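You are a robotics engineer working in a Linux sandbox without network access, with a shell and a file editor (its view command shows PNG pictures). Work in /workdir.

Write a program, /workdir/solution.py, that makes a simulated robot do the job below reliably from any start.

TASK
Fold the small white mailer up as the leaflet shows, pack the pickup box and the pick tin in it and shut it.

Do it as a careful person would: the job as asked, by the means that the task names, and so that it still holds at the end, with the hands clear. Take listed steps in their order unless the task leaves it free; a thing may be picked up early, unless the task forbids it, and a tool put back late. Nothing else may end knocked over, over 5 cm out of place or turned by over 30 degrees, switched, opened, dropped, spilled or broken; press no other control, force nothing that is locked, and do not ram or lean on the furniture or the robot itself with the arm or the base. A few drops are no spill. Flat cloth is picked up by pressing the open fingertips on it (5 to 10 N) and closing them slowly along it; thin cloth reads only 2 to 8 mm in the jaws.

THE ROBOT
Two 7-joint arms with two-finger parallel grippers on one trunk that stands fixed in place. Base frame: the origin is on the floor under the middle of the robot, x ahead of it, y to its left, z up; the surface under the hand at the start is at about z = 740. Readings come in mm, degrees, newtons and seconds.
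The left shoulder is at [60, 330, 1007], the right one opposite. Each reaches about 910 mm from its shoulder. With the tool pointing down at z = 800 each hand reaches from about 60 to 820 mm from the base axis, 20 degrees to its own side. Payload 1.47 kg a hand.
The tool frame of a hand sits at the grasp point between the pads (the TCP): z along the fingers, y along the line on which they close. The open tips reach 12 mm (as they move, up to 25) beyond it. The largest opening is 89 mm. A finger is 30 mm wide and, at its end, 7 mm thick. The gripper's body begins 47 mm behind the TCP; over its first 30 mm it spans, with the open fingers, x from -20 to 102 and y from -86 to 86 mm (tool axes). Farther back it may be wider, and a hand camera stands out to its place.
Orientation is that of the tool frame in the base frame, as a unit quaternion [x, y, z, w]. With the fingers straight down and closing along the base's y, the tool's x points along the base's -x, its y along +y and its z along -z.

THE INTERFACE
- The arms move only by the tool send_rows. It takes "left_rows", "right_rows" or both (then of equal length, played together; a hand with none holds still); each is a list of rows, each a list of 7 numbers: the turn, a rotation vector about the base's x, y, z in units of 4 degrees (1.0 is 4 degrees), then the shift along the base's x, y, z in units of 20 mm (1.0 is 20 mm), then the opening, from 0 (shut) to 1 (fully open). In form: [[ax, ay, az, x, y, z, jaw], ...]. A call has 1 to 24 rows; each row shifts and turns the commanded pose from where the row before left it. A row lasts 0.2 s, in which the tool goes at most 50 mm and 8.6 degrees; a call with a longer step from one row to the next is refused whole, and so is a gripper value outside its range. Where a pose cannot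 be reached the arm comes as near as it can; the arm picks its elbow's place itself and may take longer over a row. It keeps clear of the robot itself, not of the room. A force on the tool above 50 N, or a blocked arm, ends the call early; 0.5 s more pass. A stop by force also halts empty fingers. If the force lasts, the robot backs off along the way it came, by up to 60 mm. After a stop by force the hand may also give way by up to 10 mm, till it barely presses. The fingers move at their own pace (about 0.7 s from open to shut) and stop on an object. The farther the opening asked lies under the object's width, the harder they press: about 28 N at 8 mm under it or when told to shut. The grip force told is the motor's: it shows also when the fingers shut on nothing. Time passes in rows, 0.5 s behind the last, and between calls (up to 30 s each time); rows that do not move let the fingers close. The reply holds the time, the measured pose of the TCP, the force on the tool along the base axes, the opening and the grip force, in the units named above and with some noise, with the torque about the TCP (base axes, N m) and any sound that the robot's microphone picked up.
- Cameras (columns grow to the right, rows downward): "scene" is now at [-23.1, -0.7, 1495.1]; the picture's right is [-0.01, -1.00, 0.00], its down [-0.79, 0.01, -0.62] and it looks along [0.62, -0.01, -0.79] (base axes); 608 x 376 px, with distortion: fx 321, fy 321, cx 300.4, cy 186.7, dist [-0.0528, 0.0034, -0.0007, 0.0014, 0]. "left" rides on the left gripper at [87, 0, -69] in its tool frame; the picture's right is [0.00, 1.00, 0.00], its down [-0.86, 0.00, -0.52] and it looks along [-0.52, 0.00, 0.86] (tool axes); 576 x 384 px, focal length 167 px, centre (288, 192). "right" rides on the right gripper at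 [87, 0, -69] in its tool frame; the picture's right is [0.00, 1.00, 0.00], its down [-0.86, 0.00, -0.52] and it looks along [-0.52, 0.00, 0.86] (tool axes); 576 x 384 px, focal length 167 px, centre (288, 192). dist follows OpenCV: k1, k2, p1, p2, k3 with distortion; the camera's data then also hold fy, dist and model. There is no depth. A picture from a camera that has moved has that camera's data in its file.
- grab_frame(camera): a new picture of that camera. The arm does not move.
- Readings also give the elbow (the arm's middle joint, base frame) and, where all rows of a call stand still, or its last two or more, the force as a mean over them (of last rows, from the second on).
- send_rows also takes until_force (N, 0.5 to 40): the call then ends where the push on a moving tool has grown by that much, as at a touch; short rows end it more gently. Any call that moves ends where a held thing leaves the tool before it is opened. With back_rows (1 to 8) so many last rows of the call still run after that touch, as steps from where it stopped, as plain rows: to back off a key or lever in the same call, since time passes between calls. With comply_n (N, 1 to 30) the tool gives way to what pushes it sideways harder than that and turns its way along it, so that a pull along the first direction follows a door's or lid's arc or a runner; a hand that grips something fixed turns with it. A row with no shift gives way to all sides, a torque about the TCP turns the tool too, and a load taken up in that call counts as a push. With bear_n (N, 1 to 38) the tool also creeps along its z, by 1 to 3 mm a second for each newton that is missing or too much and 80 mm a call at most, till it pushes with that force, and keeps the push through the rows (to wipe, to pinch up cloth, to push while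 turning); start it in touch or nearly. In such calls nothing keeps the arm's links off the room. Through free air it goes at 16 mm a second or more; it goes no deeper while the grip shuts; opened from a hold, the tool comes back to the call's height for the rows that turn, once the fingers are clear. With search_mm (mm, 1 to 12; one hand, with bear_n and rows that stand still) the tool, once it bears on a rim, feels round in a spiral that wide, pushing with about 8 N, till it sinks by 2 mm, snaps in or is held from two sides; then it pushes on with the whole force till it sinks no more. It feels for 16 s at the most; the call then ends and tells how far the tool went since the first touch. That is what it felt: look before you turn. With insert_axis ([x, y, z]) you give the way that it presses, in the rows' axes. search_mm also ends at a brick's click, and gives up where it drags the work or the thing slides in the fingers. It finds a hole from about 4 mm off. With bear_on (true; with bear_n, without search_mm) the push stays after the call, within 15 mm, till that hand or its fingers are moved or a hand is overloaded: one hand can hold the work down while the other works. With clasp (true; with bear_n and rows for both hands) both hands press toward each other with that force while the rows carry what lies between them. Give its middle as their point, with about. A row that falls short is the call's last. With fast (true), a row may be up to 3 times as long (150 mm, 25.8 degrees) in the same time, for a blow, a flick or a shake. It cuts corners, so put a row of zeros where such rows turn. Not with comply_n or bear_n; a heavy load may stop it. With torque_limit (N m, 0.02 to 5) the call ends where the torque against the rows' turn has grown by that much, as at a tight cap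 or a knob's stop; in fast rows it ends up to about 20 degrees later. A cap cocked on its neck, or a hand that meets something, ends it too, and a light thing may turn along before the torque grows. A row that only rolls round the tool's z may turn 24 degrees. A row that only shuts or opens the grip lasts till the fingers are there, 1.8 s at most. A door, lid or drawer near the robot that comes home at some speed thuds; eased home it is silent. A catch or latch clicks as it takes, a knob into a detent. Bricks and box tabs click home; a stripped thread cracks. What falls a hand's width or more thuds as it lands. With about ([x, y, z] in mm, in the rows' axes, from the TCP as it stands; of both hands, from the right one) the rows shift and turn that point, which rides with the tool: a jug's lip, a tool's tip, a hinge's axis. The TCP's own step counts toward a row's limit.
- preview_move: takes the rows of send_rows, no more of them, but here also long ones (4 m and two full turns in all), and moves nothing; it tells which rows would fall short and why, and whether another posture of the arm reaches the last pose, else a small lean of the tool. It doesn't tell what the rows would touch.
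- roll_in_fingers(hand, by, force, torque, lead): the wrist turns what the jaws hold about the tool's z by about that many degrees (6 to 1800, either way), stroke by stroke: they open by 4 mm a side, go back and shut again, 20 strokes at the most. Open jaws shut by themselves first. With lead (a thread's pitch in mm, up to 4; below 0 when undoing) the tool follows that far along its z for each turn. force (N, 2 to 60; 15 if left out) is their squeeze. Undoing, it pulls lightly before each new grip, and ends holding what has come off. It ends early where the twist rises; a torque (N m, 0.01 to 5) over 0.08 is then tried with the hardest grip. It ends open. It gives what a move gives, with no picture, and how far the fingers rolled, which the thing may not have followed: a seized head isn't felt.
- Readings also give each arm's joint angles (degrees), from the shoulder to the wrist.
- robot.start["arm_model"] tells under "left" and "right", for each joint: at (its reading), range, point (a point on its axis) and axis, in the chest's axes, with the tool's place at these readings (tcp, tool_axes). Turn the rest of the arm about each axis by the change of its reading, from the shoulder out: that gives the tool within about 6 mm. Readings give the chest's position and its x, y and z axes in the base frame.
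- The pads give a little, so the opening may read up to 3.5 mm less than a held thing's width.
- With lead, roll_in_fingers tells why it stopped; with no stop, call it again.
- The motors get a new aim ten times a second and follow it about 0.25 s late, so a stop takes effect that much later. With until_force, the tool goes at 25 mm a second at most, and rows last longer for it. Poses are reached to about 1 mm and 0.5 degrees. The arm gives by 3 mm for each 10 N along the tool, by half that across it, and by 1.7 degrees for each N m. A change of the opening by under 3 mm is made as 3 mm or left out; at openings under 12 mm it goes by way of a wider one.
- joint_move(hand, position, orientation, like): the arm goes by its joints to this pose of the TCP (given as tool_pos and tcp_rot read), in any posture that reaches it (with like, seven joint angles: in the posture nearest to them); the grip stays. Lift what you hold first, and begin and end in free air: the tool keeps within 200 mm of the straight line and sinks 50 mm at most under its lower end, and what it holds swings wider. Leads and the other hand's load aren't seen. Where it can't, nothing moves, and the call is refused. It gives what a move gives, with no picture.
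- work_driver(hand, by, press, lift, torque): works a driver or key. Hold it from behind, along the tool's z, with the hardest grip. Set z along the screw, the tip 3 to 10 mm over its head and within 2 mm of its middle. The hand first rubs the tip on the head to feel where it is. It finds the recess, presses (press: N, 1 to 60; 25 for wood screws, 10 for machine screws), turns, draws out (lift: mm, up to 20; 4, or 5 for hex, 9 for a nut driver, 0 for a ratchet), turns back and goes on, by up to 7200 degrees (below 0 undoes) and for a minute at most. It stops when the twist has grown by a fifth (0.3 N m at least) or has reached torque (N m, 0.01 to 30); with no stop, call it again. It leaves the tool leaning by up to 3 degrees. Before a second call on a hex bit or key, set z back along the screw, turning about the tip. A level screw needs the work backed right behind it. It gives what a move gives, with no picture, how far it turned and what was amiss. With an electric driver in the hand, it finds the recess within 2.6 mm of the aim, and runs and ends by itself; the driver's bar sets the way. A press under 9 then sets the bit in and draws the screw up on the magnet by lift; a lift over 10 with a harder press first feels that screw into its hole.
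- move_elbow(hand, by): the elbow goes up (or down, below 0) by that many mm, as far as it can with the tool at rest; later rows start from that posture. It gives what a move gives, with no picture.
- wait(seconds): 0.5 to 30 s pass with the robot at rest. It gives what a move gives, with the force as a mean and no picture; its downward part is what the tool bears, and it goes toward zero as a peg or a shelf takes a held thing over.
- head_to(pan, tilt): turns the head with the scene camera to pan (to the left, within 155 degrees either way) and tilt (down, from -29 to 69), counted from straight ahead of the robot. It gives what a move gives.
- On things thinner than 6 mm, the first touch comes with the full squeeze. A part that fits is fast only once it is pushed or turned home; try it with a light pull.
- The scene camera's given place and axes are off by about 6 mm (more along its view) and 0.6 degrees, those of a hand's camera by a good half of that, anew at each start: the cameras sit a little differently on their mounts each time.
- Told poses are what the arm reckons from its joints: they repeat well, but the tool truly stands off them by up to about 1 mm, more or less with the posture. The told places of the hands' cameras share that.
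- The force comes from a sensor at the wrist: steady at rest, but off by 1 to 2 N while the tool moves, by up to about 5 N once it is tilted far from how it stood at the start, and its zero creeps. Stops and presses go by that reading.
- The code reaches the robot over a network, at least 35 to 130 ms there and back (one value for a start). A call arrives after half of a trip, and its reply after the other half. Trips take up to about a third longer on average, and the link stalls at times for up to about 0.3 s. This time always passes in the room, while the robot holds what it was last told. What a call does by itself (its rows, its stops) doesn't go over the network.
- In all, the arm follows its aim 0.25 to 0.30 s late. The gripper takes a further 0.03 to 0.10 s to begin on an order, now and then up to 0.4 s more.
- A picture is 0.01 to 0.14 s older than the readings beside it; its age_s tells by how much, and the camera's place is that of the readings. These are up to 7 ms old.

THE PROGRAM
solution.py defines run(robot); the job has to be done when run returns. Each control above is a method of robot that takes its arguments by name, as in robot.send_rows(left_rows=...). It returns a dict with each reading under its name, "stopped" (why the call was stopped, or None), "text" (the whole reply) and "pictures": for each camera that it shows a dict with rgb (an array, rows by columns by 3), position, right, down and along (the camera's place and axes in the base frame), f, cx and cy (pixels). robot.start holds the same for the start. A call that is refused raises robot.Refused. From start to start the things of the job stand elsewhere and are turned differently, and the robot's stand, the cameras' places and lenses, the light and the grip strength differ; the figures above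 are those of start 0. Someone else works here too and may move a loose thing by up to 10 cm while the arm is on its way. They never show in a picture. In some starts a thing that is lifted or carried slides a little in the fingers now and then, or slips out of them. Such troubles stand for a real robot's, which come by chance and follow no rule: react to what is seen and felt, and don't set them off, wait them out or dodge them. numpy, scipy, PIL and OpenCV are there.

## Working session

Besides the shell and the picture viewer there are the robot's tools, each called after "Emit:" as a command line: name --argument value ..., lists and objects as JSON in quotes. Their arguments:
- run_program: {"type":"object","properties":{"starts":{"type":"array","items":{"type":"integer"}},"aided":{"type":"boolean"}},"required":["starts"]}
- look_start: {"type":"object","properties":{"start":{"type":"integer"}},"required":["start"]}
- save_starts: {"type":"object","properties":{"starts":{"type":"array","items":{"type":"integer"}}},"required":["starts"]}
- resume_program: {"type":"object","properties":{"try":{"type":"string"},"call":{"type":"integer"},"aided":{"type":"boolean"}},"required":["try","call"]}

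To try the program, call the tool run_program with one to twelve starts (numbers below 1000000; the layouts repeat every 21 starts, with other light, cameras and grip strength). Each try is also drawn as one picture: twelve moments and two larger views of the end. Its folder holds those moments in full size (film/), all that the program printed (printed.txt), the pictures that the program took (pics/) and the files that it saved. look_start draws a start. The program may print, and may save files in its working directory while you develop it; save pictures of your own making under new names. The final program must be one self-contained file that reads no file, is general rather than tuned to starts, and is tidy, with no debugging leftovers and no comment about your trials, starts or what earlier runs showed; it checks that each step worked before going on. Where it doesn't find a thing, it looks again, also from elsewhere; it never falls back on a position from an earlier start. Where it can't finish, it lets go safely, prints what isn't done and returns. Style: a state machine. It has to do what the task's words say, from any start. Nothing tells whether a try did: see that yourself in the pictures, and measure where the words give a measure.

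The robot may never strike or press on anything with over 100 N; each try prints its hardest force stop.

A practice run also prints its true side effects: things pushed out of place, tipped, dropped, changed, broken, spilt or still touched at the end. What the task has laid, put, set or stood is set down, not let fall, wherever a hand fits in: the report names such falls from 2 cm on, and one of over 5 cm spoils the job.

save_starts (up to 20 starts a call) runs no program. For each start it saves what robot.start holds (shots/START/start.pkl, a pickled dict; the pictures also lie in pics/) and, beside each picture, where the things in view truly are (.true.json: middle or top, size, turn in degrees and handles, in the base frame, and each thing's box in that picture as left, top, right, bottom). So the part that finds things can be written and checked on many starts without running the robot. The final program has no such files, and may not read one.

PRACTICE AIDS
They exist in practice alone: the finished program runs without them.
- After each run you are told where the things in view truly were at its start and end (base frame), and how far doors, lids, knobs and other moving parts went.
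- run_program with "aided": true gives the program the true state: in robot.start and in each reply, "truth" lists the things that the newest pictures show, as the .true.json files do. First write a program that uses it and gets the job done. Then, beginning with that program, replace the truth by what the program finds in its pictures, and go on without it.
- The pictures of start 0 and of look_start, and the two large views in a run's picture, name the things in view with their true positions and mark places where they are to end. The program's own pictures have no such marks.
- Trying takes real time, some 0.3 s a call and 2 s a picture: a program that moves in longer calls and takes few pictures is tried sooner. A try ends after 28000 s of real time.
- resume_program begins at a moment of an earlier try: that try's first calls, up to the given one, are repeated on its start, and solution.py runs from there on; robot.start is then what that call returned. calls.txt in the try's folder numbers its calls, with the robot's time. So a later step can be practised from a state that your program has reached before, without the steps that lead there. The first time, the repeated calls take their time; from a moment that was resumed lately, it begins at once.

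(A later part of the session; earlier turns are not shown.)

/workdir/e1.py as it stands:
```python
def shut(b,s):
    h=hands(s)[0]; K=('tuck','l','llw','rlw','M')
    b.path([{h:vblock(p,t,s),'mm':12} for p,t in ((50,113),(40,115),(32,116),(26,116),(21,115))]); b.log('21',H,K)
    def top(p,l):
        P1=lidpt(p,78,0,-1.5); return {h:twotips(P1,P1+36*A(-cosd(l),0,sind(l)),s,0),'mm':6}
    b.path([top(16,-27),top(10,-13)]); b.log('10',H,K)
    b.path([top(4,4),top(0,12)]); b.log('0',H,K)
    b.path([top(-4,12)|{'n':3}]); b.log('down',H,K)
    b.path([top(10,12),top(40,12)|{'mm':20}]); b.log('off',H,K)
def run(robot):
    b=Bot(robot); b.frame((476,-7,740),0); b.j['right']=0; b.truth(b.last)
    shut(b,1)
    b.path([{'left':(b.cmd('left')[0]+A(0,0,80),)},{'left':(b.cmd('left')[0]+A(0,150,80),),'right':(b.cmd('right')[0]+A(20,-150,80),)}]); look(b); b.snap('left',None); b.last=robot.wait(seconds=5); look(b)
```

```bash
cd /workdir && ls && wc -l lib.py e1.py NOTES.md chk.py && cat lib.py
```

```text
NOTES.md
chk.py
e1.py
e2.py
fitc.py
geo.py
kin.py
lib.py
mk.py
mont.py
ortho.py
pics
rec.py
runs
shots
show.py
solution.py
start0
t.py
t2.py
top.py
v
  546 lib.py
   13 e1.py
   34 NOTES.md
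   58 chk.py
  651 total
import numpy as np, cv2, math, re
from scipy.spatial.transform import Rotation as Rot
np.set_printoptions(precision=1,suppress=True,linewidth=200)
def A(*a): return np.array(a,float)
def unit(v): v=np.asarray(v,float); return v/np.linalg.norm(v)
def rotv(axis,deg): return Rot.from_rotvec(unit(axis)*math.radians(deg)).as_matrix()
def sind(a): return math.sin(math.radians(a))
def cosd(a): return math.cos(math.radians(a))
X,Y,Z=np.eye(3)
def ori(z,x):
    z=unit(z); x=unit(np.asarray(x,float)-z*np.dot(x,z)); return np.column_stack([x,np.cross(z,x),z])
DOWN=ori(-Z,-X)
H=('left','right')
TIP=24.
class Bot:
    """poses are those of the shut finger tips, in the work frame"""
    def __init__(s,robot):
        s.r=robot; s.last=robot.start
        s.o=np.zeros(3); s.F=np.eye(3)
        s.p={};s.R={}
        for h in H: s.sync(h)
        s.j={h:s.last[h+'_width']/89 for h in H}
        if INIT:
            for h in H: s.p[h],s.R[h]=map(np.array,INIT[h])
    def sync(s,h): s.p[h]=np.array(s.last[h+'_tool_pos'],float); s.R[h]=Rot.from_quat(s.last[h+'_tcp_rot']).as_matrix()
    def frame(s,o,yaw): s.o=np.array(o,float); s.F=rotv(Z,yaw)
    def tow(s,p,R): return s.F.T@(p+TIP*R[:,2]-s.o), s.F.T@R
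    def cmd(s,h): return s.tow(s.p[h],s.R[h])
    def meas(s,h): return s.tow(np.array(s.last[h+'_tool_pos'],float),Rot.from_quat(s.last[h+'_tcp_rot']).as_matrix())
    def force(s,h): return s.F.T@np.array(s.last[h+'_contact_force'],float)
    def path(s,ways,mm=40,deg=7,**kw):
        """ways: list of {hand:(tip,R,jaw)}"""
        hs=[h for h in H if any(h in w for w in ways)]
        cur={h:(*s.cmd(h),s.j[h]) for h in hs}; seq=[]
        for w in ways:
            n=1;G={}
            for h in hs:
                g=list(w.get(h,()))+[None]*3; p0,R0,j0=cur[h]
                p=p0 if g[0] is None else np.asarray(g[0],float); R=R0 if g[1] is None else g[1]; j=j0 if g[2] is None else g[2]
                rv=Rot.from_matrix(R@R0.T).as_rotvec(); G[h]=(p0,R0,p-p0,rv,j); cur[h]=(p,R,j)
                n=max(n,math.ceil(np.linalg.norm(p-p0)/w.get('mm',mm)-1e-6),math.ceil(np.degrees(np.linalg.norm(rv))/deg-1e-6))
            n=max(n,w.get('n',1))
            for k in range(1,n+1): seq.append({h:(g[0]+g[2]*k/n,Rot.from_rotvec(g[3]*k/n).as_matrix()@g[1],g[4]) for h,g in G.items()})
        while seq:
            rows={h+'_rows':[] for h in hs}; part,seq=seq[:24],seq[24:]; before={h:(*s.cmd(h),s.j[h]) for h in H}
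            for w in part:
                for h in hs:
                    R=s.F@w[h][1]; p=s.o+s.F@w[h][0]-TIP*R[:,2]
                    rows[h+'_rows'].append([float(x) for x in (*np.degrees(Rot.from_matrix(R@s.R[h].T).as_rotvec())/4,*(p-s.p[h])/20,min(1,max(0,w[h][2])))])
                    s.p[h],s.R[h],s.j[h]=p,R,w[h][2]
            s.last=s.r.send_rows(**rows,**kw)
            s.record()
            extra=[l for l in s.last['text'].split('\n') if not l.startswith(('time_s','left_','right_','chest','stops so far','head pan','left joints','right joints'))]
            extra=[l.replace('the force on the tool changed by as much as was asked; the commanded pose now lies on the row\'s line, as far along as the tool got','touch') for l in extra]
            if extra: print('   >>',' | '.join(extra)[:300])
            if s.last['stopped']:
                if 'held thing' in s.last['text']:
                    k=int(re.search(r'stopped in row (\d+)',s.last['text'])[1])
                    for h in H: s.sync(h)
                    seq=[before|w for w in part[k-1:]+seq]; hs=H; continue
                for h in hs: s.sync(h)
                if 'until_force' not in kw: s.log('FORCE'); raise SystemExit
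                break
        for h in hs:
            e=np.linalg.norm(s.meas(h)[0]-s.cmd(h)[0])
            if e>6+1.5*np.linalg.norm(s.force(h)): print('   SHORT',h,round(e,1)); s.sync(h)
        return s.last
    def record(s):
        import pickle
        with open('rec.pkl','ab') as f: pickle.dump((dict(s.p),dict(s.R),{k:v for k,v in s.last.items() if k not in('pictures','text')}),f)
    def go(s,h,p=None,R=None,j=None,**kw): return s.path([{h:(p,R,j)}],**kw)
    def by(s,h,d,**kw): return s.go(h,s.cmd(h)[0]+np.asarray(d,float),**kw)
    def log(s,tag='',hs=H,k=()):
        f=lambda v:','.join('%.1f'%x for x in v)
        T=s.truth(s.last,None)
        print(tag,*[f"|{h[0]} {f(s.meas(h)[0])} F{f(s.force(h))}" for h in hs],*[f'{x}={T.get(x)}' for x in k])
    def snap(s,c,tag=''):
        r=s.r.grab_frame(camera=c); s.truth(r,tag); return r['pictures'][c]
    def truth(s,r,tag=''):
        T=r.get('truth') or []
        if isinstance(T,dict): T=T['things']
        out={}
        for t in T:
            n=t['name']
            if n=='small white mailer': out['M']='%d,%d,%d/%d/%d'%(*t['centre'],t['yaw']+90,t['tilt'])
            elif 'mailer' in n and 'now' in t: out[''.join(w[0] for w in n.split()[3:]) if 'tuck' not in n else 'tuck']=t['now']
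        if tag is not None: print('   T',tag,' '.join(f'{k}={v}' for k,v in sorted(out.items()) if k=='M' or abs(v)>.5))
        s.T={t['name']:t for t in T}
        return out
class Arm:
    """Kinematics of one arm in the base frame."""
    def __init__(s,start,h):
        m=start['arm_model'][h]; c=np.array(start['chest position'],float); C=np.array(start['chest axes'],float).T
        s.q0=np.array(m['at'],float); s.lim=np.array(m['range'],float)
        s.pt=np.array(m['point'])@C.T+c; s.ax=np.array([unit(a) for a in m['axis']])@C.T
        s.tcp=C@m['tcp']+c; s.R0=Rot.from_matrix(C@np.array(m['tool_axes']).T).as_matrix(); s.side=1 if h=='left' else -1
    def fk(s,q):
        R=np.eye(3); t=np.zeros(3); P=np.zeros((7,3)); W=np.zeros((7,3))
        for i in range(7):
            P[i]=R@s.pt[i]+t; W[i]=R@s.ax[i]
            Q=cv2.Rodrigues(W[i]*math.radians(q[i]-s.q0[i]))[0]
            R=Q@R; t=Q@(t-P[i])+P[i]
        return R@s.tcp+t,R@s.R0,P,W
    def ik(s,p,R,q,rest=None,n=60):
        q=np.array(q,float)
        for k in range(n):
            t,Q,P,W=s.fk(q)
            e=np.r_[(p-t)/300,cv2.Rodrigues(R@Q.T)[0].ravel()]
            J=np.vstack([np.cross(W,t-P).T/300,W.T])
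            Ji=J.T@np.linalg.inv(J@J.T+1e-3*np.eye(6)); d=Ji@e
            if rest is not None and k<n-15: d+=(np.eye(7)-Ji@J)@np.radians(rest-q)*.3
            elif np.abs(e).max()<1e-3: break
            q=np.clip(q+np.degrees(d*min(1,.4/(np.abs(d).max()+1e-9))),s.lim[:,0]+2,s.lim[:,1]-2)
        return q,np.linalg.norm(e)*300
def jmove(b,h,tip,R,q7=None):
    a=Arm(b.r.start,h); Rb=b.F@R; p=b.o+b.F@np.asarray(tip,float)-TIP*Rb[:,2]
    best=None
    for s7 in (-120,0,120) if q7 is None else (q7,):
        rest=A(15,20,15,90,0,70,s7)
        q,e=a.ik(p,Rb,rest,rest=np.r_[rest[:6],s7])
        c=e*10+np.abs(q-rest)[:6].sum()+max(0,abs(q[6])-150)*3
        if best is None or c<best[0]: best=(c,q,e)
    b.last=b.r.joint_move(hand=h,position=[float(x) for x in p],orientation=[float(x) for x in Rot.from_matrix(Rb).as_quat()],like=[float(x) for x in best[1]])
    b.sync(h)
def home(b):
    for h,s in (('left',1),('right',-1)):
        jmove(b,h,b.F.T@(A(430,300*s,980)-b.o),b.F.T@ori(-Z,Y*s))
def reach(w): return math.sqrt(55**2-(w/2-8.5)**2)-54.3
def at(P,R,w,y,x=0):
    """pose that puts the point (x,y) of the plane of the finger ends at P"""
    return (np.asarray(P,float)-R@A(x,y,reach(w)),R,w/89)
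STIFF=A(430,520,800,800,400,400,400)
def comp(b,h):
    if not hasattr(b,'arms'): b.arms={k:Arm(b.r.start,k) for k in H}
    t,Q,P,W=b.arms[h].fk(b.last[h+'_joint angles']); J=b.F.T@np.cross(W,t+TIP*Q[:,2]-P).T/1000
    return (J/STIFF)@J.T*1000
def press(b,h,F,n=2,tol=1.5):
    for i in range(n):
        d=np.asarray(F,float)-b.force(h)
        if np.linalg.norm(d)<tol: break
        b.by(h,-comp(b,h)@d,mm=5)
def frame_true(b):
    b.truth(b.last,None); m=b.T['small white mailer']; b.frame((m['centre'][0],m['centre'][1],740),m['yaw']+90)
def touch(P,n,R,w=0):
    """pose in which the shut tip rests at P on a face with outward normal n"""
    n=unit(n); a,c=R[:,0]@n,R[:,1]@n
    k=15*math.tanh(5*a)*R[:,0]+7*math.tanh(5*c)*R[:,1]
    k=k+n*(15*abs(a)+7*abs(c)-k@n)
    return (np.asarray(P,float)+k,R,0)
def lean(cam,toward=None,deg=0):
    """tool pointing down, camera toward cam, wrist leaning toward a direction"""
    R=ori(-Z,cam)
    return R if not deg else rotv(np.cross(Z,toward),deg)@R
def low(R): return 15*abs(R[2,0])+6.5*abs(R[2,1])
def hold(b,h,u,v,R,N,z=3,side=(0,0),via=()):
    P=A(u,v,z+low(R))
    b.path([*[{h:w} for w in via],{h:(P+A(0,0,20),R,0)}])
    b.path([{h:(P+A(0,0,2),)},{h:(P-comp(b,h)@A(*side,N),),'mm':8}])
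def look(b,tag=''):
    b.snap('scene',tag)
def cage(b,x,y,yaw):
    o0=b.o.copy(); a0=math.degrees(math.atan2(b.F[1,0],b.F[0,0]))
    P={'left':A(-63,148,0),'right':A(71,-140,0)}; R={'left':lean(Y),'right':lean(X)}
    out={'left':A(-10,10,0),'right':A(10,-10,0)}
    b.path([{h:(P[h]+out[h]+A(0,0,60),R[h],0) for h in H},{h:(P[h]+out[h]+A(0,0,6),) for h in H},{h:(P[h]+out[h]+A(0,0,-1.5),) for h in H}|{'mm':8},{h:(P[h]-.1*out[h]+A(0,0,-1.5),) for h in H}|{'mm':8}])
    b.log('caged')
    ws=[]
    for t in np.linspace(0,1,15)[1:]:
        Q=rotv(Z,(yaw-a0)*t); d=b.F.T@(A(x,y,740)-o0)*t
        ws.append({h:(d+Q@(P[h]-.1*out[h]+A(0,0,-1.5)),Q@R[h]) for h in H})
    b.path(ws); b.log('moved',k=('M',))
    b.frame((x,y,740),yaw)
    b.path([{h:(P[h]+.5*out[h]+A(0,0,0),) for h in H},{h:(P[h]+out[h]+A(0,0,70),) for h in H}])
def slope(t,s=1): return A(s*cosd(t),0,sind(t))
def outward(t,s=1): return A(s*sind(t),0,-cosd(t))
def lead(P,s,l,below=0,w=0):
    """the finger's front edge at P (or its front face, so far above the edge); s: side of the base it stands on; w: opening, then the far finger's pad"""
    R=lean(Y,s*X,l); y=-s*w/2 if w else s*6.5
    return (np.asarray(P,float)+y*R[:,1]+(below-reach(w))*R[:,2],R,w/89)
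def prise(b,h,s,hinge,r,v,N,top,K=()):
    """friction lift of a flat flap by its edge"""
    R=lean(Y); E=A(s*(hinge+r+6.5),v,-1.5)
    b.path([{h:(E+A(s*9,0,30),R,0)},{h:(E+A(s*9,0,6),)},{h:(E+A(s*9,0,0),),'mm':5},{h:(E+A(s*1,0,0),),'mm':5}])
    d=-comp(b,h)@A(s*N,0,0)
    b.path([{h:(E+d,),'mm':4}]); b.log('push',[h],K)
    b.path([{h:(A(s*(hinge+6.5),v,-1.5)+r*slope(t,s)+d,),'mm':10} for t in np.linspace(0,top,9)[1:]]); b.log('top',[h],K)
    b.path([{h:(E+A(s*15,0,r*sind(top)*.6),),'mm':25}]); b.log('off',[h],K)
def back_wall(b):
    K=('bw','l','tuck'); h='right'
    b.path([{'left':((-20,0,60),lean(Y,-X,35)),h:((295,0,40),lean(Y))}])
    hold(b,'left',-20,0,lean(Y,-X,35),25)
    prise(b,h,1,54,215,0,7,33,K)
    O=A(54,0,0)
    b.path([{h:lead((290,0,60),1,25,0,70),'n':3},{h:lead((285,0,4.5),1,25,0,70),'mm':20}]+[{h:lead(O+r*slope(t),1,l,s,70),'mm':18} for t,r,s,l in ((4,213,11,25),(12,212,20,28),(24,212,26,33),(36,212,29,36))]); b.log('lid',[h],K)
    b.path([{h:(None,None,0)}]); b.log('pinch',[h],K); print(b.last['right_width'])
    b.path([{h:(O+183*slope(t),lean(Y,X,l)),'mm':25} for t,l in ((55,30),(70,18),(85,6),(100,-5),(112,-10))]); b.log('up',H,K)
    b.path([{h:(O+183*slope(t),lean(Y,X,l)),'mm':30} for t,l in ((95,-3),(80,10),(62,28))]); b.log('back',[h],K)
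    b.path([{h:(None,None,.6)},{h:(O+235*slope(58),)},{h:((260,0,150),lean(Y,X,42),0)},{h:((230,0,60),)},{h:lead((150,0,38),1,42)}]); b.log('down',[h],K)
    O=A(54,0,1.5)
    for ws in (((60,50,42),),((80,50,42),(100,50,42)),((120,51,40),(140,52,33)),((155,52,28),),((170,52,25),),((182,52,25),)):
        b.path([{h:lead(O+r*slope(t)+1.5*outward(t),1,l),'mm':12} for t,r,l in ws]); b.log(f'f{ws[-1][0]}',H if ws[0][0]>100 else [h],K)
    b.path([{h:lead(O+50*slope(t)+4*outward(t),1,l),'mm':20} for t,l in ((150,30),(120,40),(90,42))]+[{h:lead((125,0,45),1,42)}]); b.log('rest',[h],K+('M',))
def hold(b,h,u,v,R,N,z=3,side=(0,0),via=()):
    P=A(u,v,z+low(R))
    b.path([*[{h:w} for w in via],{h:(P+A(0,0,20),R,0)},{h:(P+A(0,0,8),)}]); F0=b.force(h)
    b.path([{h:(P+A(0,0,2),)},{h:(P-comp(b,h)@A(*side,N),),'mm':8}])
    press(b,h,F0+A(*side,N),n=2,tol=4)
def front_wall(b):
    K=('fw','rfe'); h='left'
    b.path([{'right':((20,28,260),lean(Y),0),h:((-135,28,50),lean(Y),0)}])
    hold(b,'right',20,28,lean(Y),25); b.log('hold')
    prise(b,h,-1,54,58.4,28,15,48,K)
    b.path([{h:((-140,-50,30),lean(Y,-X,45))},{h:lead((-122,-50,13),-1,45),'mm':10}]); b.log('',[h],K+('M',))
    O=A(-54,-50,1.5)
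    for ws in (((14,50,45),(25,50,45),(40,50,45)),((60,50,42),(80,50,42),(100,50,42)),((120,51,40),(140,52,33)),((155,52,28),),((170,52,25),),((182,52,25),)):
        b.path([{h:lead(O+r*slope(t,-1)+1.5*outward(t,-1),-1,l),'mm':12} for t,r,l in ws]); b.log(f'f{ws[-1][0]}',H,K)
    b.path([{h:lead(O+50*slope(t,-1)+4*outward(t,-1),-1,l),'mm':20} for t,l in ((150,30),(120,40),(90,42))]+[{h:lead((-100,-50,45),-1,42)}]); b.log('rest',[h],K+('M',))
def carry(b,x,y,yaw,v=45):
    h='left'
    b.path([{'right':((10,28,60),),h:((-100,-50,90),lean(Y),.45)},{'right':((10,28,260),)},{'right':((220,0,260),),h:((-57,v,90),)},{h:((-57,v,20),)},{h:(None,None,0)}])
    b.log('pinched',[h],('fw','M')); print(b.last['left_width'])
    o0=b.o.copy(); a0=math.degrees(math.atan2(b.F[1,0],b.F[0,0])); P,R=b.cmd(h); ws=[]
    for t in np.linspace(0,1,12)[1:]:
        Q=rotv(Z,(yaw-a0)*t); d=b.F.T@(A(x,y,740)-o0)*t
        ws.append({h:(d+Q@P,Q@R)})
    b.path(ws); b.frame((x,y,740),yaw); b.log('carried',[h],('fw','bw','l','M'))

def prise(b,h,s,hinge,r,v,N,top,K=(),ax=X,cam=Y):
    """friction lift of a flat flap by its edge"""
    R=lean(cam); o=s*ax; E=o*(hinge+r+6.5)+np.cross(Z,ax)*v-1.5*Z
    b.path([{h:(E+9*o+30*Z,R,0)},{h:(E+9*o+8*Z,)}]); F0=b.force(h)
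    b.path([{h:(E+9*o,),'mm':4},{h:(E+o,),'mm':4},{h:(E+comp(b,h)@(-N*o),),'mm':4}])
    for i in range(2):
        d=N-(b.force(h)-F0)@o
        if abs(d)<1.5: break
        b.by(h,comp(b,h)@(-d*o),mm=4)
    b.log('push',[h],K); P=b.cmd(h)[0]
    arc=lambda t:P+r*(o*(cosd(t)-1)+Z*sind(t))
    t1=math.degrees(16/r)
    b.path([{h:(arc(t),),'mm':3} for t in np.linspace(0,t1,4)[1:]]); b.log('lift',[h],K)
    b.path([{h:(arc(t),),'mm':10} for t in np.linspace(t1,top,6)[1:]]); b.log('top',[h],K)
    b.path([{h:(E+15*o+Z*r*sind(top)*.6,),'mm':25}]); b.log('off',[h],K)
def hands(s): return ('left','right') if s>0 else ('right','left')
def earpose(t,e,s,r=36,z=28):
    if e>0: tw,lam=np.interp(t,(0,30,60,90,120),(0,10,30,60,85)),np.interp(t,(30,120),(35,28))
    else: tw,lam=0,20
    R=lean(s*Y,A(-sind(tw),s*cosd(tw),0),lam)
    d=A(-e*sind(t),s*cosd(t),0); n=A(e*cosd(t),s*sind(t),0)
    return touch(A(e*56,s*85,z)+r*d+1.5*n,n,R)
def steady(b,s,N=25):
    """the hand of side s bears on the base"""
    R=lean(s*Y,s*Y,20); hold(b,hands(s)[0],0,s*30,R,N,via=[((-10,s*60,110),R,0)])
def ears(b,s):
    h=hands(s)[0]; c=h[0]
    for e,k in ((1,c+'be'),(-1,c+'fe')):
        K=(k,'bw','fw','l'); R=earpose(0,e,s)[1]
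< truncated lines 285-378 >
...g('30',[h],K)
    b.path([arc(45,34),arc(60,34)]); b.log('60',[h],K)
    b.path([arc(75,32),arc(90,28,88),arc(102,22,92),E(56,89,16,-1)]); b.log('45',[h],K2)
    b.path([E(42,80,8,-1)]); b.log('70',[h],K2+('M',))
def roll(b,s):
    h=hands(s)[0]; c=h[0]; K=(c+'ow',c+'wt',c+'iw'); K2=K+('fw','bw')
    R=lean(-X); Q=lambda w,z,o:(A(0,s*(w+o/2),z+reach(o)),R,o/89)
    b.path([{h:edge(33,68,s,0,-1),'mm':10}]); b.log('flat',[h],K2)
    b.path([{h:((0,s*46,66),R,0)}],deg=20); b.log('turned',[h],K2)
    b.path([{h:Q(49,66,o)} for o in (15,30,45,60)]+[{h:Q(49,66,60),'n':2}]); b.log('open',[h],K2)
    b.path([{h:Q(50,55,60),'mm':8},{h:Q(53,44,60),'mm':8}]); b.log('120',[h],K2)
    b.path([{h:Q(59,34,55),'mm':8},{h:Q(66,27,40),'mm':8}]); b.log('150',[h],K2)
    for o in (30,20,12,0):
        b.path([{h:(A(0,s*84.8,22),R,o/89),'n':2}]); b.log(f'o{o}',[h],K2); print(b.last[h+'_width'],b.last[h+'_grip_force'])
    b.path([{h:(None,None,.45)},{h:((0,s*80,100),)}]); b.snap(h,None); b.log('free',[h],K2+('M',))
def brace(b,s):
    """the hand of side s draws the two ears there together, which sets both end walls upright"""
    h=hands(s)[0]; R=lean(s*Y); K=('fw','bw',h[0]+'fe',h[0]+'be')
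    P=lambda u,z,w:(at(A(u,s*86,z),R,w,0))
    b.path([{h:((0,s*35,40),)},{h:((0,s*55,78),R)},{h:P(3,74,88)},{h:P(3,68,88)},{h:P(2,52,88),'mm':5}]); b.log('touch',[h],K)
    b.path([{h:P(u,z,w)} for u,z,w in ((1,50,80),(0,48,72),(-1,47,64),(-2,46,56),(-3,45,50),(-4,44,44))]+[{h:P(-4,44,44),'n':2}]); b.log('drawn',[h],K+('M',)); print(b.last[h+'_width'],b.last[h+'_grip_force'])
def raise_side(b,s):
    h=hands(s)[0]; c=h[0]; K=(c+'ow',c+'wt',c+'iw'); K2=K+('fw','bw')
    E=lambda w,z,l,sd,mm=15:{h:edge(w,z,s,l,sd),'mm':mm}
    b.path([E(225,60,0,-1,40),E(219,8,0,-1,40)]); F0=b.force(h)
    b.path([E(219,-1.5,0,-1,4),E(205,-1.5,0,-1,4)]); b.log('push',[h],K)
    b.path([E(205,10,0,-1,3),E(204,21,0,-1,4)]); b.log('lift',[h],K)
    arc=lambda t,l,r=85:E(88.2+r*cosd(t),1.5+r*sind(t),l,-1)
    b.path([E(199,22,34,-1),E(190,22,34,-1,6),arc(15,34),arc(30,34),arc(45,34),arc(60,34),arc(75,30),arc(90,20,88),arc(100,10,92),E(62,93,0,-1)]); b.log('45',[h],K2)
    b.path([{h:((0,s*69,93),lean(-X),0)}],deg=20)
    b.path([{h:jaws(s,69,93,69+o,0)} for o in (12,25,38,50)]+[{h:jaws(s,52,82,102,0),'mm':10}]); b.log('70',[h],K2+('M',))
def jaws(s,w,z,w2,l):
    """the inner pad's end at (w,z), the outer pad's end at w2, leaning outward by l"""
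    R=lean(-X,s*Y,l); o=(w2-w)/cosd(l)
    return (A(0,s*(w+w2)/2,z-o/2*sind(l))-reach(o)*R[:,2],R,o/89)
def roll(b,s):
    h=hands(s)[0]; c=h[0]; K=(c+'ow',c+'wt',c+'iw'); K2=K+('fw','bw',c+'fe',c+'be')
    J=lambda *a:{h:jaws(s,*a),'mm':8}
    b.path([J(45,72,98,5),J(43,64,94,15),J(43,60,90,20)]); b.log('flat',[h],K2)
    b.path([J(45,46,90,17)]); b.log('110',[h],K2)
    b.path([J(51,35,90,13)]); b.log('130',[h],K2)
    b.path([J(61,27,90,9)]); b.log('150',[h],K2)
    b.path([J(72,22,90,4)]); b.log('170',[h],K2)
    b.path([J(77,18,90,0)]); b.log('176',[h],K2); print(b.last[h+'_width'],b.last[h+'_grip_force'])
    b.path([{h:(None,None,0),'n':2}]); b.log('shut',[h],K2); print(b.last[h+'_width'],b.last[h+'_grip_force'])
    b.by(h,(0,0,-10),mm=4); b.log('down',[h],K2)
    b.path([{h:(None,None,.45)},{h:((0,s*80,100),)}]); b.snap(h,None); b.log('free',[h],K2+('M',))
def roll(b,s):
    h=hands(s)[0]; c=h[0]; K=(c+'ow',c+'wt',c+'iw'); K2=K+('fw','bw')
    J=lambda *a:{h:jaws(s,*a),'mm':8}; W=lambda:print('      ',b.last[h+'_width'],b.last[h+'_grip_force'])
    b.path([J(45,72,98,5),J(43,64,94,15),J(43,60,90,20),J(45,46,90,17)]); b.log('110',[h],K2)
    b.path([J(51,35,90,13),J(60,26,90,7)]); b.log('150',[h],K2)
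    b.path([J(66,25,90,3)]); b.log('160',[h],K2); W()
    b.path([J(72,28,90,0)]); b.log('170',[h],K2); W()
    b.path([J(77,29,90,0)]); b.log('176',[h],K2); W()
    b.path([{h:(None,None,0),'n':2}]); b.log('shut',[h],K2); W()
    b.by(h,(0,0,-10),mm=4); b.log('down',[h],K2); W()
    b.path([{h:((0,s*84,25),None,.3),'n':2},{h:((0,s*80,100),)}]); b.snap(h,None); b.log('free',[h],K2+('M',))
def roll(b,s):
    h=hands(s)[0]; c=h[0]; K=(c+'ow',c+'wt',c+'iw'); K2=K+('fw','bw')
    J=lambda *a:{h:jaws(s,*a),'mm':8}; W=lambda:print('      ',b.last[h+'_width'],b.last[h+'_grip_force'])
    b.path([J(45,72,98,5),J(43,64,94,15),J(43,60,90,20),J(42,44,90,15),J(47,30,90,10),J(54,18,90,5)]); b.log('150',[h],K2)
    b.path([J(58,10,90,0),J(60,6,90,0)]); b.log('160',[h],K2); W()
    for w in (66,72,77):
        b.path([J(w,6,90,0)]); b.log(f'w{w}',[h],K2); W()
    b.path([{h:jaws(s,80,6,90,0)[:2]+(0,),'n':2}]); b.log('shut',[h],K2); W()
    b.path([J(76,6,90,0)|{'n':2}]); b.log('ease',[h],K2); W()
    b.path([J(56,8,96,0)|{'n':2}]); b.log('open',[h],K2); W()
    b.path([J(50,100,96,0)|{'mm':25}]); b.snap(h,None); b.log('free',[h],K2+('M',))
def roll(b,s):
    h=hands(s)[0]; c=h[0]; K=(c+'ow',c+'wt',c+'iw'); K2=K+('fw','bw')
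    J=lambda *a:{h:jaws(s,*a),'mm':8}; W=lambda:print('      ',b.last[h+'_width'],b.last[h+'_grip_force'])
    b.path([J(45,72,98,5),J(43,64,94,15),J(43,60,90,20),J(42,44,90,15),J(47,30,90,10),J(54,18,90,5),J(58,10,90,0),J(60,6,90,0)]); b.log('160',[h],K2); W()
    b.path([J(66,6,90,0),J(72,6,90,0)|{'n':2},J(77,6,90,0)|{'n':2}]); b.log('77',[h],K2); W()
    b.path([{h:jaws(s,80,6,90,0)[:2]+(0,),'n':2}]); b.log('shut',[h],K2); W()
    b.path([J(60,7,100,0)|{'n':2},J(60,90,100,0)|{'mm':25}]); b.log('free',[h],K2+('M',))
def tip(P,R,o): return (np.asarray(P,float)-reach(o)*R[:,2],R,o/89)
def pack(b):
    T=b.T; loc=lambda n:b.F.T@(A(*T[n]['centre'][:2],740)-b.o)
    P=loc('pick tin'); Q=loc('pickup box'); a=T['pickup box']['yaw']%180-180; R=lean(-X); Rq=b.F.T@lean(A(cosd(a),sind(a),0))
    b.path([{'right':(P+130*Z,R,.85),'left':(Q+130*Z,Rq,.8)},{'right':tip(P+30*Z,R,75),'left':tip(Q+30*Z,Rq,70)},{'right':tip(P+6*Z,R,75),'left':tip(Q+7*Z,Rq,70),'mm':12},
       {'right':tip(P+6*Z,R,50)[:2]+(0,),'left':tip(Q+7*Z,Rq,42)[:2]+(0,)},{'right':(),'left':(),'n':2}]); b.log('gripped'); print(b.last['right_width'],b.last['left_width'])
    h='right'; G=lambda P,o:tip(P,R,o)[:2]
    b.path([{h:(P+100*Z,),'left':(Q+100*Z,)},{h:((4,-12,100),),'left':((4,230,100),R)},{h:G((4,-12,25),50)},{h:G((4,-12,9),50),'mm':6}]); b.log('tin',[h])
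    b.path([{h:tip((4,-12,9),R,58)},{h:((4,-12,45),)},{h:((4,26,45),R,0),'n':3},{h:((4,26,8),),'mm':20},{h:((4,-13,8),),'mm':10},{h:((4,-5,12),)},{h:((4,-5,110),)},{h:((4,-230,130),)}]); b.log('pushed',[h])
    h='left'
    b.path([{h:((4,15,100),)},{h:G((4,15,30),42)},{h:G((4,15,10),42),'mm':6}]); b.log('box',[h])
    b.path([{h:tip((4,15,10),R,50)},{h:((4,15,110),)}]); b.snap(h,None); b.path([{h:((4,230,130),)}]); look(b)
    print([(b.F.T@(A(*b.T[n]['centre'])-b.o),b.T[n]['yaw'],b.T[n]['tilt']) for n in ('pick tin','pickup box') if n in b.T])
def lidaxes(psi): return A(-cosd(psi),0,sind(psi)),A(-sind(psi),0,-cosd(psi))
def lidpt(psi,r,v=0,d=0):
    a,n=lidaxes(psi); return A(54.6,v,60.7)+r*a+d*n
def sidehand(psi,s,w,d,o,r=55,tau=18):
    """from the side: the front pad's end at (w,d), jaws o wide"""
    a,n=lidaxes(psi); R=ori(-s*Y*cosd(tau)-a*sind(tau),a)
    return tip(lidpt(psi,r,s*w,d-o/2),R,o)
def wing(b,s,psi):
    h=hands(s)[0]; K=(h[0]+'lw','l','M'); S=lambda w,d,o,mm=15:{h:sidehand(psi,s,w,d,o),'mm':mm}
    b.path([S(150,-22,56,40),S(114,-20,56)]); b.log('behind',[h],K)
    arc=lambda t,k:S(77.2+38*cosd(t)+1.5*sind(t),38*sind(t)-1.5*cosd(t)-k,56)
    b.path([arc(0,8),arc(25,7),arc(50,7),arc(75,7),arc(95,3),arc(115,0)]); b.log('115',[h],K)
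    b.path([S(48,33,54),S(44,24,36)]); b.log('145',[h],K)
    b.path([S(44,17,22),{h:sidehand(psi,s,44,11,12.5)[:2]+(0,),'n':2}]); b.log('squeezed',[h],K); print(b.last[h+'_width'],b.last[h+'_grip_force'])
def unwing(b,s,psi):
    h=hands(s)[0]; K=(h[0]+'lw','l','M'); S=lambda w,d,o,mm=20:{h:sidehand(psi,s,w,d,o),'mm':mm}
    b.path([S(46,28,38),S(70,40,54),S(100,40,54),S(150,30,54,40)]); b.log('let go',[h],K)
def pack(b):
    T=b.T; loc=lambda n:b.F.T@(A(*T[n]['centre'][:2],740)-b.o)
    P=loc('pick tin'); Q=loc('pickup box'); a=(T['pickup box']['yaw']-10)%180-170; R=lean(-X); Rq=b.F.T@lean(A(cosd(a),sind(a),0)); Rp=lean(A(-1,1,0))
    jmove(b,'right',P+160*Z,Rp,-120); jmove(b,'left',Q+160*Z,Rq,a)
    b.path([{'right':tip(P+30*Z,Rp,75),'left':tip(Q+30*Z,Rq,70)},{'right':tip(P+6*Z,Rp,75),'left':tip(Q+7*Z,Rq,70),'mm':12},
       {'right':tip(P+6*Z,Rp,50)[:2]+(0,),'left':tip(Q+7*Z,Rq,42)[:2]+(0,)},{'right':(),'left':(),'n':2}]); b.log('gripped'); print(b.last['right_width'],b.last['left_width'])
    h='right'; G=lambda P,o:tip(P,R,o)[:2]
    b.path([{h:(P+100*Z,),'left':(Q+100*Z,)},{h:((4,-12,100),R)},{h:G((4,-12,25),50)},{h:G((4,-12,9),50),'mm':6}]); b.log('tin',[h])
    b.path([{h:tip((4,-12,9),R,58)},{h:((4,-12,45),)},{h:((4,26,45),R,0),'n':3},{h:((4,26,8),),'mm':20},{h:((4,-13,8),),'mm':10},{h:((4,-5,12),)},{h:((4,-5,110),)},{h:((4,-230,130),Rp)}]); b.log('pushed',[h])
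    h='left'
    b.path([{h:((4,150,100),lean(A(-1,-.4,0)))},{h:((4,15,100),R)},{h:G((4,15,30),42)},{h:G((4,15,10),42),'mm':6}]); b.log('box',[h])
    b.path([{h:tip((4,15,10),R,50)},{h:((4,15,110),)}]); b.snap(h,None); b.path([{h:((4,200,130),lean(A(-1,-1,0)))}]); look(b)
    print([(b.F.T@(A(*b.T[n]['centre'])-b.o),b.T[n]['yaw'],b.T[n]['tilt']) for n in ('pick tin','pickup box') if n in b.T])
def pack(b):
    T=b.T; loc=lambda n:b.F.T@(A(*T[n]['centre'][:2],740)-b.o)
    P=loc('pick tin'); Q=loc('pickup box'); a=(T['pickup box']['yaw']-10)%180-170; R=lean(-X); Rq=b.F.T@lean(A(cosd(a),sind(a),0)); Rp=lean(A(-1,1,0))
    jmove(b,'right',P+160*Z,Rp,-120); jmove(b,'left',Q+160*Z,Rq,a)
    b.path([{'right':tip(P+30*Z,Rp,75),'left':tip(Q+30*Z,Rq,70)},{'right':tip(P+7*Z,Rp,75),'left':tip(Q+7*Z,Rq,70),'mm':12},
       {'right':tip(P+7*Z,Rp,50)[:2]+(0,),'left':tip(Q+7*Z,Rq,42)[:2]+(0,)},{'right':(),'left':(),'n':2}]); b.log('gripped'); print(b.last['right_width'],b.last['left_width'])
    h='right'; G=lambda P,o:tip(P,R,o)[:2]
    b.path([{h:(P+100*Z,),'left':(Q+100*Z,)},{h:((4,12,100),R)},{h:G((4,12,25),50)},{h:G((4,12,10),50),'mm':6}]); b.log('tin',[h])
    b.path([{h:tip((4,12,10),R,58)},{h:((4,12,45),)},{h:((4,-26,45),R,0),'n':3},{h:((4,-26,8),),'mm':20},{h:((4,11,8),),'mm':10},{h:((4,3,12),)},{h:((4,3,110),)},{h:((4,-230,130),Rp)}]); b.log('pushed',[h])
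    h='left'
    b.path([{h:((4,150,100),lean(A(-1,-.4,0)))},{h:((4,-16,100),R)},{h:G((4,-16,30),42)},{h:G((4,-16,10),42),'mm':6}]); b.log('box',[h])
    b.path([{h:tip((4,-16,10),R,50)},{h:((4,-16,110),)}]); b.snap(h,None); b.path([{h:((4,200,130),lean(A(-1,-1,0)))}]); look(b)
    print([(b.F.T@(A(*b.T[n]['centre'])-b.o),b.T[n]['yaw'],b.T[n]['tilt']) for n in ('pick tin','pickup box') if n in b.T])
def wing(b,s,psi,full=True):
    h=hands(s)[0]; K=(h[0]+'lw','l','M'); S=lambda w,d,o,mm=15:{h:sidehand(psi,s,w,d,o),'mm':mm}
    arc=lambda t,k:S(77.2+38*cosd(t)+1.5*sind(t),38*sind(t)-1.5*cosd(t)-k,56)
    b.path([S(150,-14,20,40),S(114,-14,20),arc(0,8),arc(25,7),arc(50,7),arc(75,7),arc(95,3),arc(115,0),S(48,33,54),S(44,24,36)]); b.log('145',[h],K)
    b.path([S(44,17,22)|{'n':2}]+([{h:sidehand(psi,s,44,7,8.5)[:2]+(0,),'n':2}] if full else [])); b.log('squeezed',[h],K); print(b.last[h+'_width'],b.last[h+'_grip_force'])
def flappt(psi,th,q,v=0,d=0):
    a,n=lidaxes(psi-th); return lidpt(psi,104.8,v)+q*a+d*n
def twotips(P1,P2,s,sig=25):
    """pad ends at P1 (rear) and P2 (front), wrist leaning to side s"""
    y=unit(P1-P2); z=np.cross(Y,y); R=ori(z*cosd(sig)-s*Y*sind(sig),-s*Y)
    return tip((P1+P2)/2+(15*R[:,0] if sig else 0),R,np.linalg.norm(P1-P2))
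def vblock(psi,th,s,r=78,q=33): return twotips(lidpt(psi,r,0,-1.5),flappt(psi,th,q,0,-1.5),s)
def flap(b,s,psi):
    h=hands(s)[0]; K=('tuck','l','M')
    def at(t,k,l,o=56):
        P2=flappt(psi,t,38,0,-1.5-k); return {h:twotips(P2+o*A(cosd(l),0,-sind(l)),P2,s),'mm':15}
    p=at(0,22,0,20)[h]
    b.path([{h:(p[0]+A(0,s*90,40),p[1],p[2])},{h:(p[0]+A(0,0,40),)},at(0,22,0,20),at(0,8,0,30),at(25,7,0),at(50,7,0),at(75,6,8),at(95,2,15)]); b.log('95',[h],K)
    b.path([{h:vblock(psi,108,s),'mm':10}]); b.log('V',[h],K)
def backstop(b,s):
    h=hands(s)[0]; R=ori(-unit(A(.55,s*1.1,1)),X); P=touch(A(55.5,0,38),X,R)[0]
    b.path([{h:(P+A(30,s*150,60),R,0)},{h:(P+A(20,0,0),)},{h:(P+A(2,0,0),),'mm':10}]); b.log('backstop',[h],('M',))
def shut(b,s):
    h=hands(s)[0]; K=('tuck','l','llw','rlw','M')
    for ws in (((80,110),(65,110),(50,112)),((40,113),(32,113)),((27,113),(22,112))):
        b.path([{h:vblock(p,t,s),'mm':12} for p,t in ws]); b.log(f'psi{ws[-1][0]}',H,K)
    def top(p,l):
        P1=lidpt(p,78,0,-1.5); return {h:twotips(P1,P1+62*A(-cosd(l),0,sind(l)),s),'mm':8}
    b.path([top(22,-12),top(20,0),top(10,0)]); b.log('10',H,K)
    b.path([top(0,0),top(-2,0)|{'n':3}]); b.log('down',H,K)
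    b.path([top(10,0),top(40,0)|{'mm':20}]); b.log('off',H,K)
def flap(b,s,psi):
    h=hands(s)[0]; K=('tuck','l','M')
    def at(t,k,l,o=40):
        P=flappt(psi,t,37,0,-1.5-k); return {h:twotips(P,P-o*A(cosd(l),0,-sind(l)),s,0),'mm':15}
    p=at(0,20,0)[h]
    b.path([{h:(p[0]+A(0,s*120,40),p[1],p[2])},{h:(p[0]+A(0,0,40),)},at(0,20,0),at(0,3,0)]); b.log('behind',[h],K)
    for ws in (((15,0,0),(30,0,0)),((50,0,0),(70,0,0)),((85,0,-8),(102,0,-15))):
        b.path([at(*a) for a in ws]); b.log(str(ws[-1][0]),[h],K)
    b.path([at(75,0,0),at(50,5,5),at(40,12,10)]); b.log('rest',[h],K)
    def at(t,k,l,o=50):
        P=flappt(psi,t,33,0,-1.5-k); return {h:twotips(P+o*A(cosd(l),0,-sind(l)),P,s,0),'mm':15}
    b.path([at(45,10,15),at(60,3,15),at(80,0,15),at(95,0,18)]); b.log('95',[h],K)
    b.path([{h:vblock(psi,108,s),'mm':10}]); b.log('V',[h],K)
def vblock(psi,th,s,r=78,q=33): return twotips(lidpt(psi,r,0,-1.5),flappt(psi,th,q,0,-1.5),s,0)
def shut(b,s):
    h=hands(s)[0]; K=('tuck','l','llw','rlw','M')
    for ws in (((80,110),(65,110)),((50,112),),((40,113),),((32,113),),((27,113),(22,112))):
        b.path([{h:vblock(p,t,s),'mm':12} for p,t in ws]); b.log(f'psi{ws[-1][0]}',H,K)
        if np.linalg.norm(b.force(h))>20: return
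    def top(p,l):
        P1=lidpt(p,78,0,-1.5); return {h:twotips(P1,P1+62*A(-cosd(l),0,sind(l)),s,0),'mm':8}
    b.path([top(22,-12),top(20,0),top(10,0)]); b.log('10',H,K)
    b.path([top(0,0),top(-2,0)|{'n':3}]); b.log('down',H,K)
    b.path([top(10,0),top(40,0)|{'mm':20}]); b.log('off',H,K)
def flap(b,s,psi):
    h=hands(s)[0]; K=('tuck','l','M')
    def at(t,k,l,o=40):
        P=flappt(psi,t,37,0,-1.5-k); return {h:twotips(P,P-o*A(cosd(l),0,-sind(l)),s,0),'mm':15}
    p=at(0,20,20)[h]
    b.path([{h:(p[0]+A(0,s*120,40),p[1],p[2])},{h:(p[0]+A(0,0,40),)},at(0,20,20),at(0,3,20),at(15,0,20),at(30,0,15),at(50,0,5),at(70,0,0),at(85,0,-8),at(104,0,-15)]); b.log('102',[h],K)
    b.path([at(75,0,0),at(50,5,5),at(40,12,10)]); b.log('rest',[h],K)
    def at(t,k,l,o=50):
        P=flappt(psi,t,33,0,-1.5-k); return {h:twotips(P+o*A(cosd(l),0,-sind(l)),P,s,0),'mm':15}
    b.path([at(45,10,15),at(60,3,15),at(80,0,15),at(95,0,18),{h:vblock(psi,108,s),'mm':10}]); b.log('V',[h],K)
```

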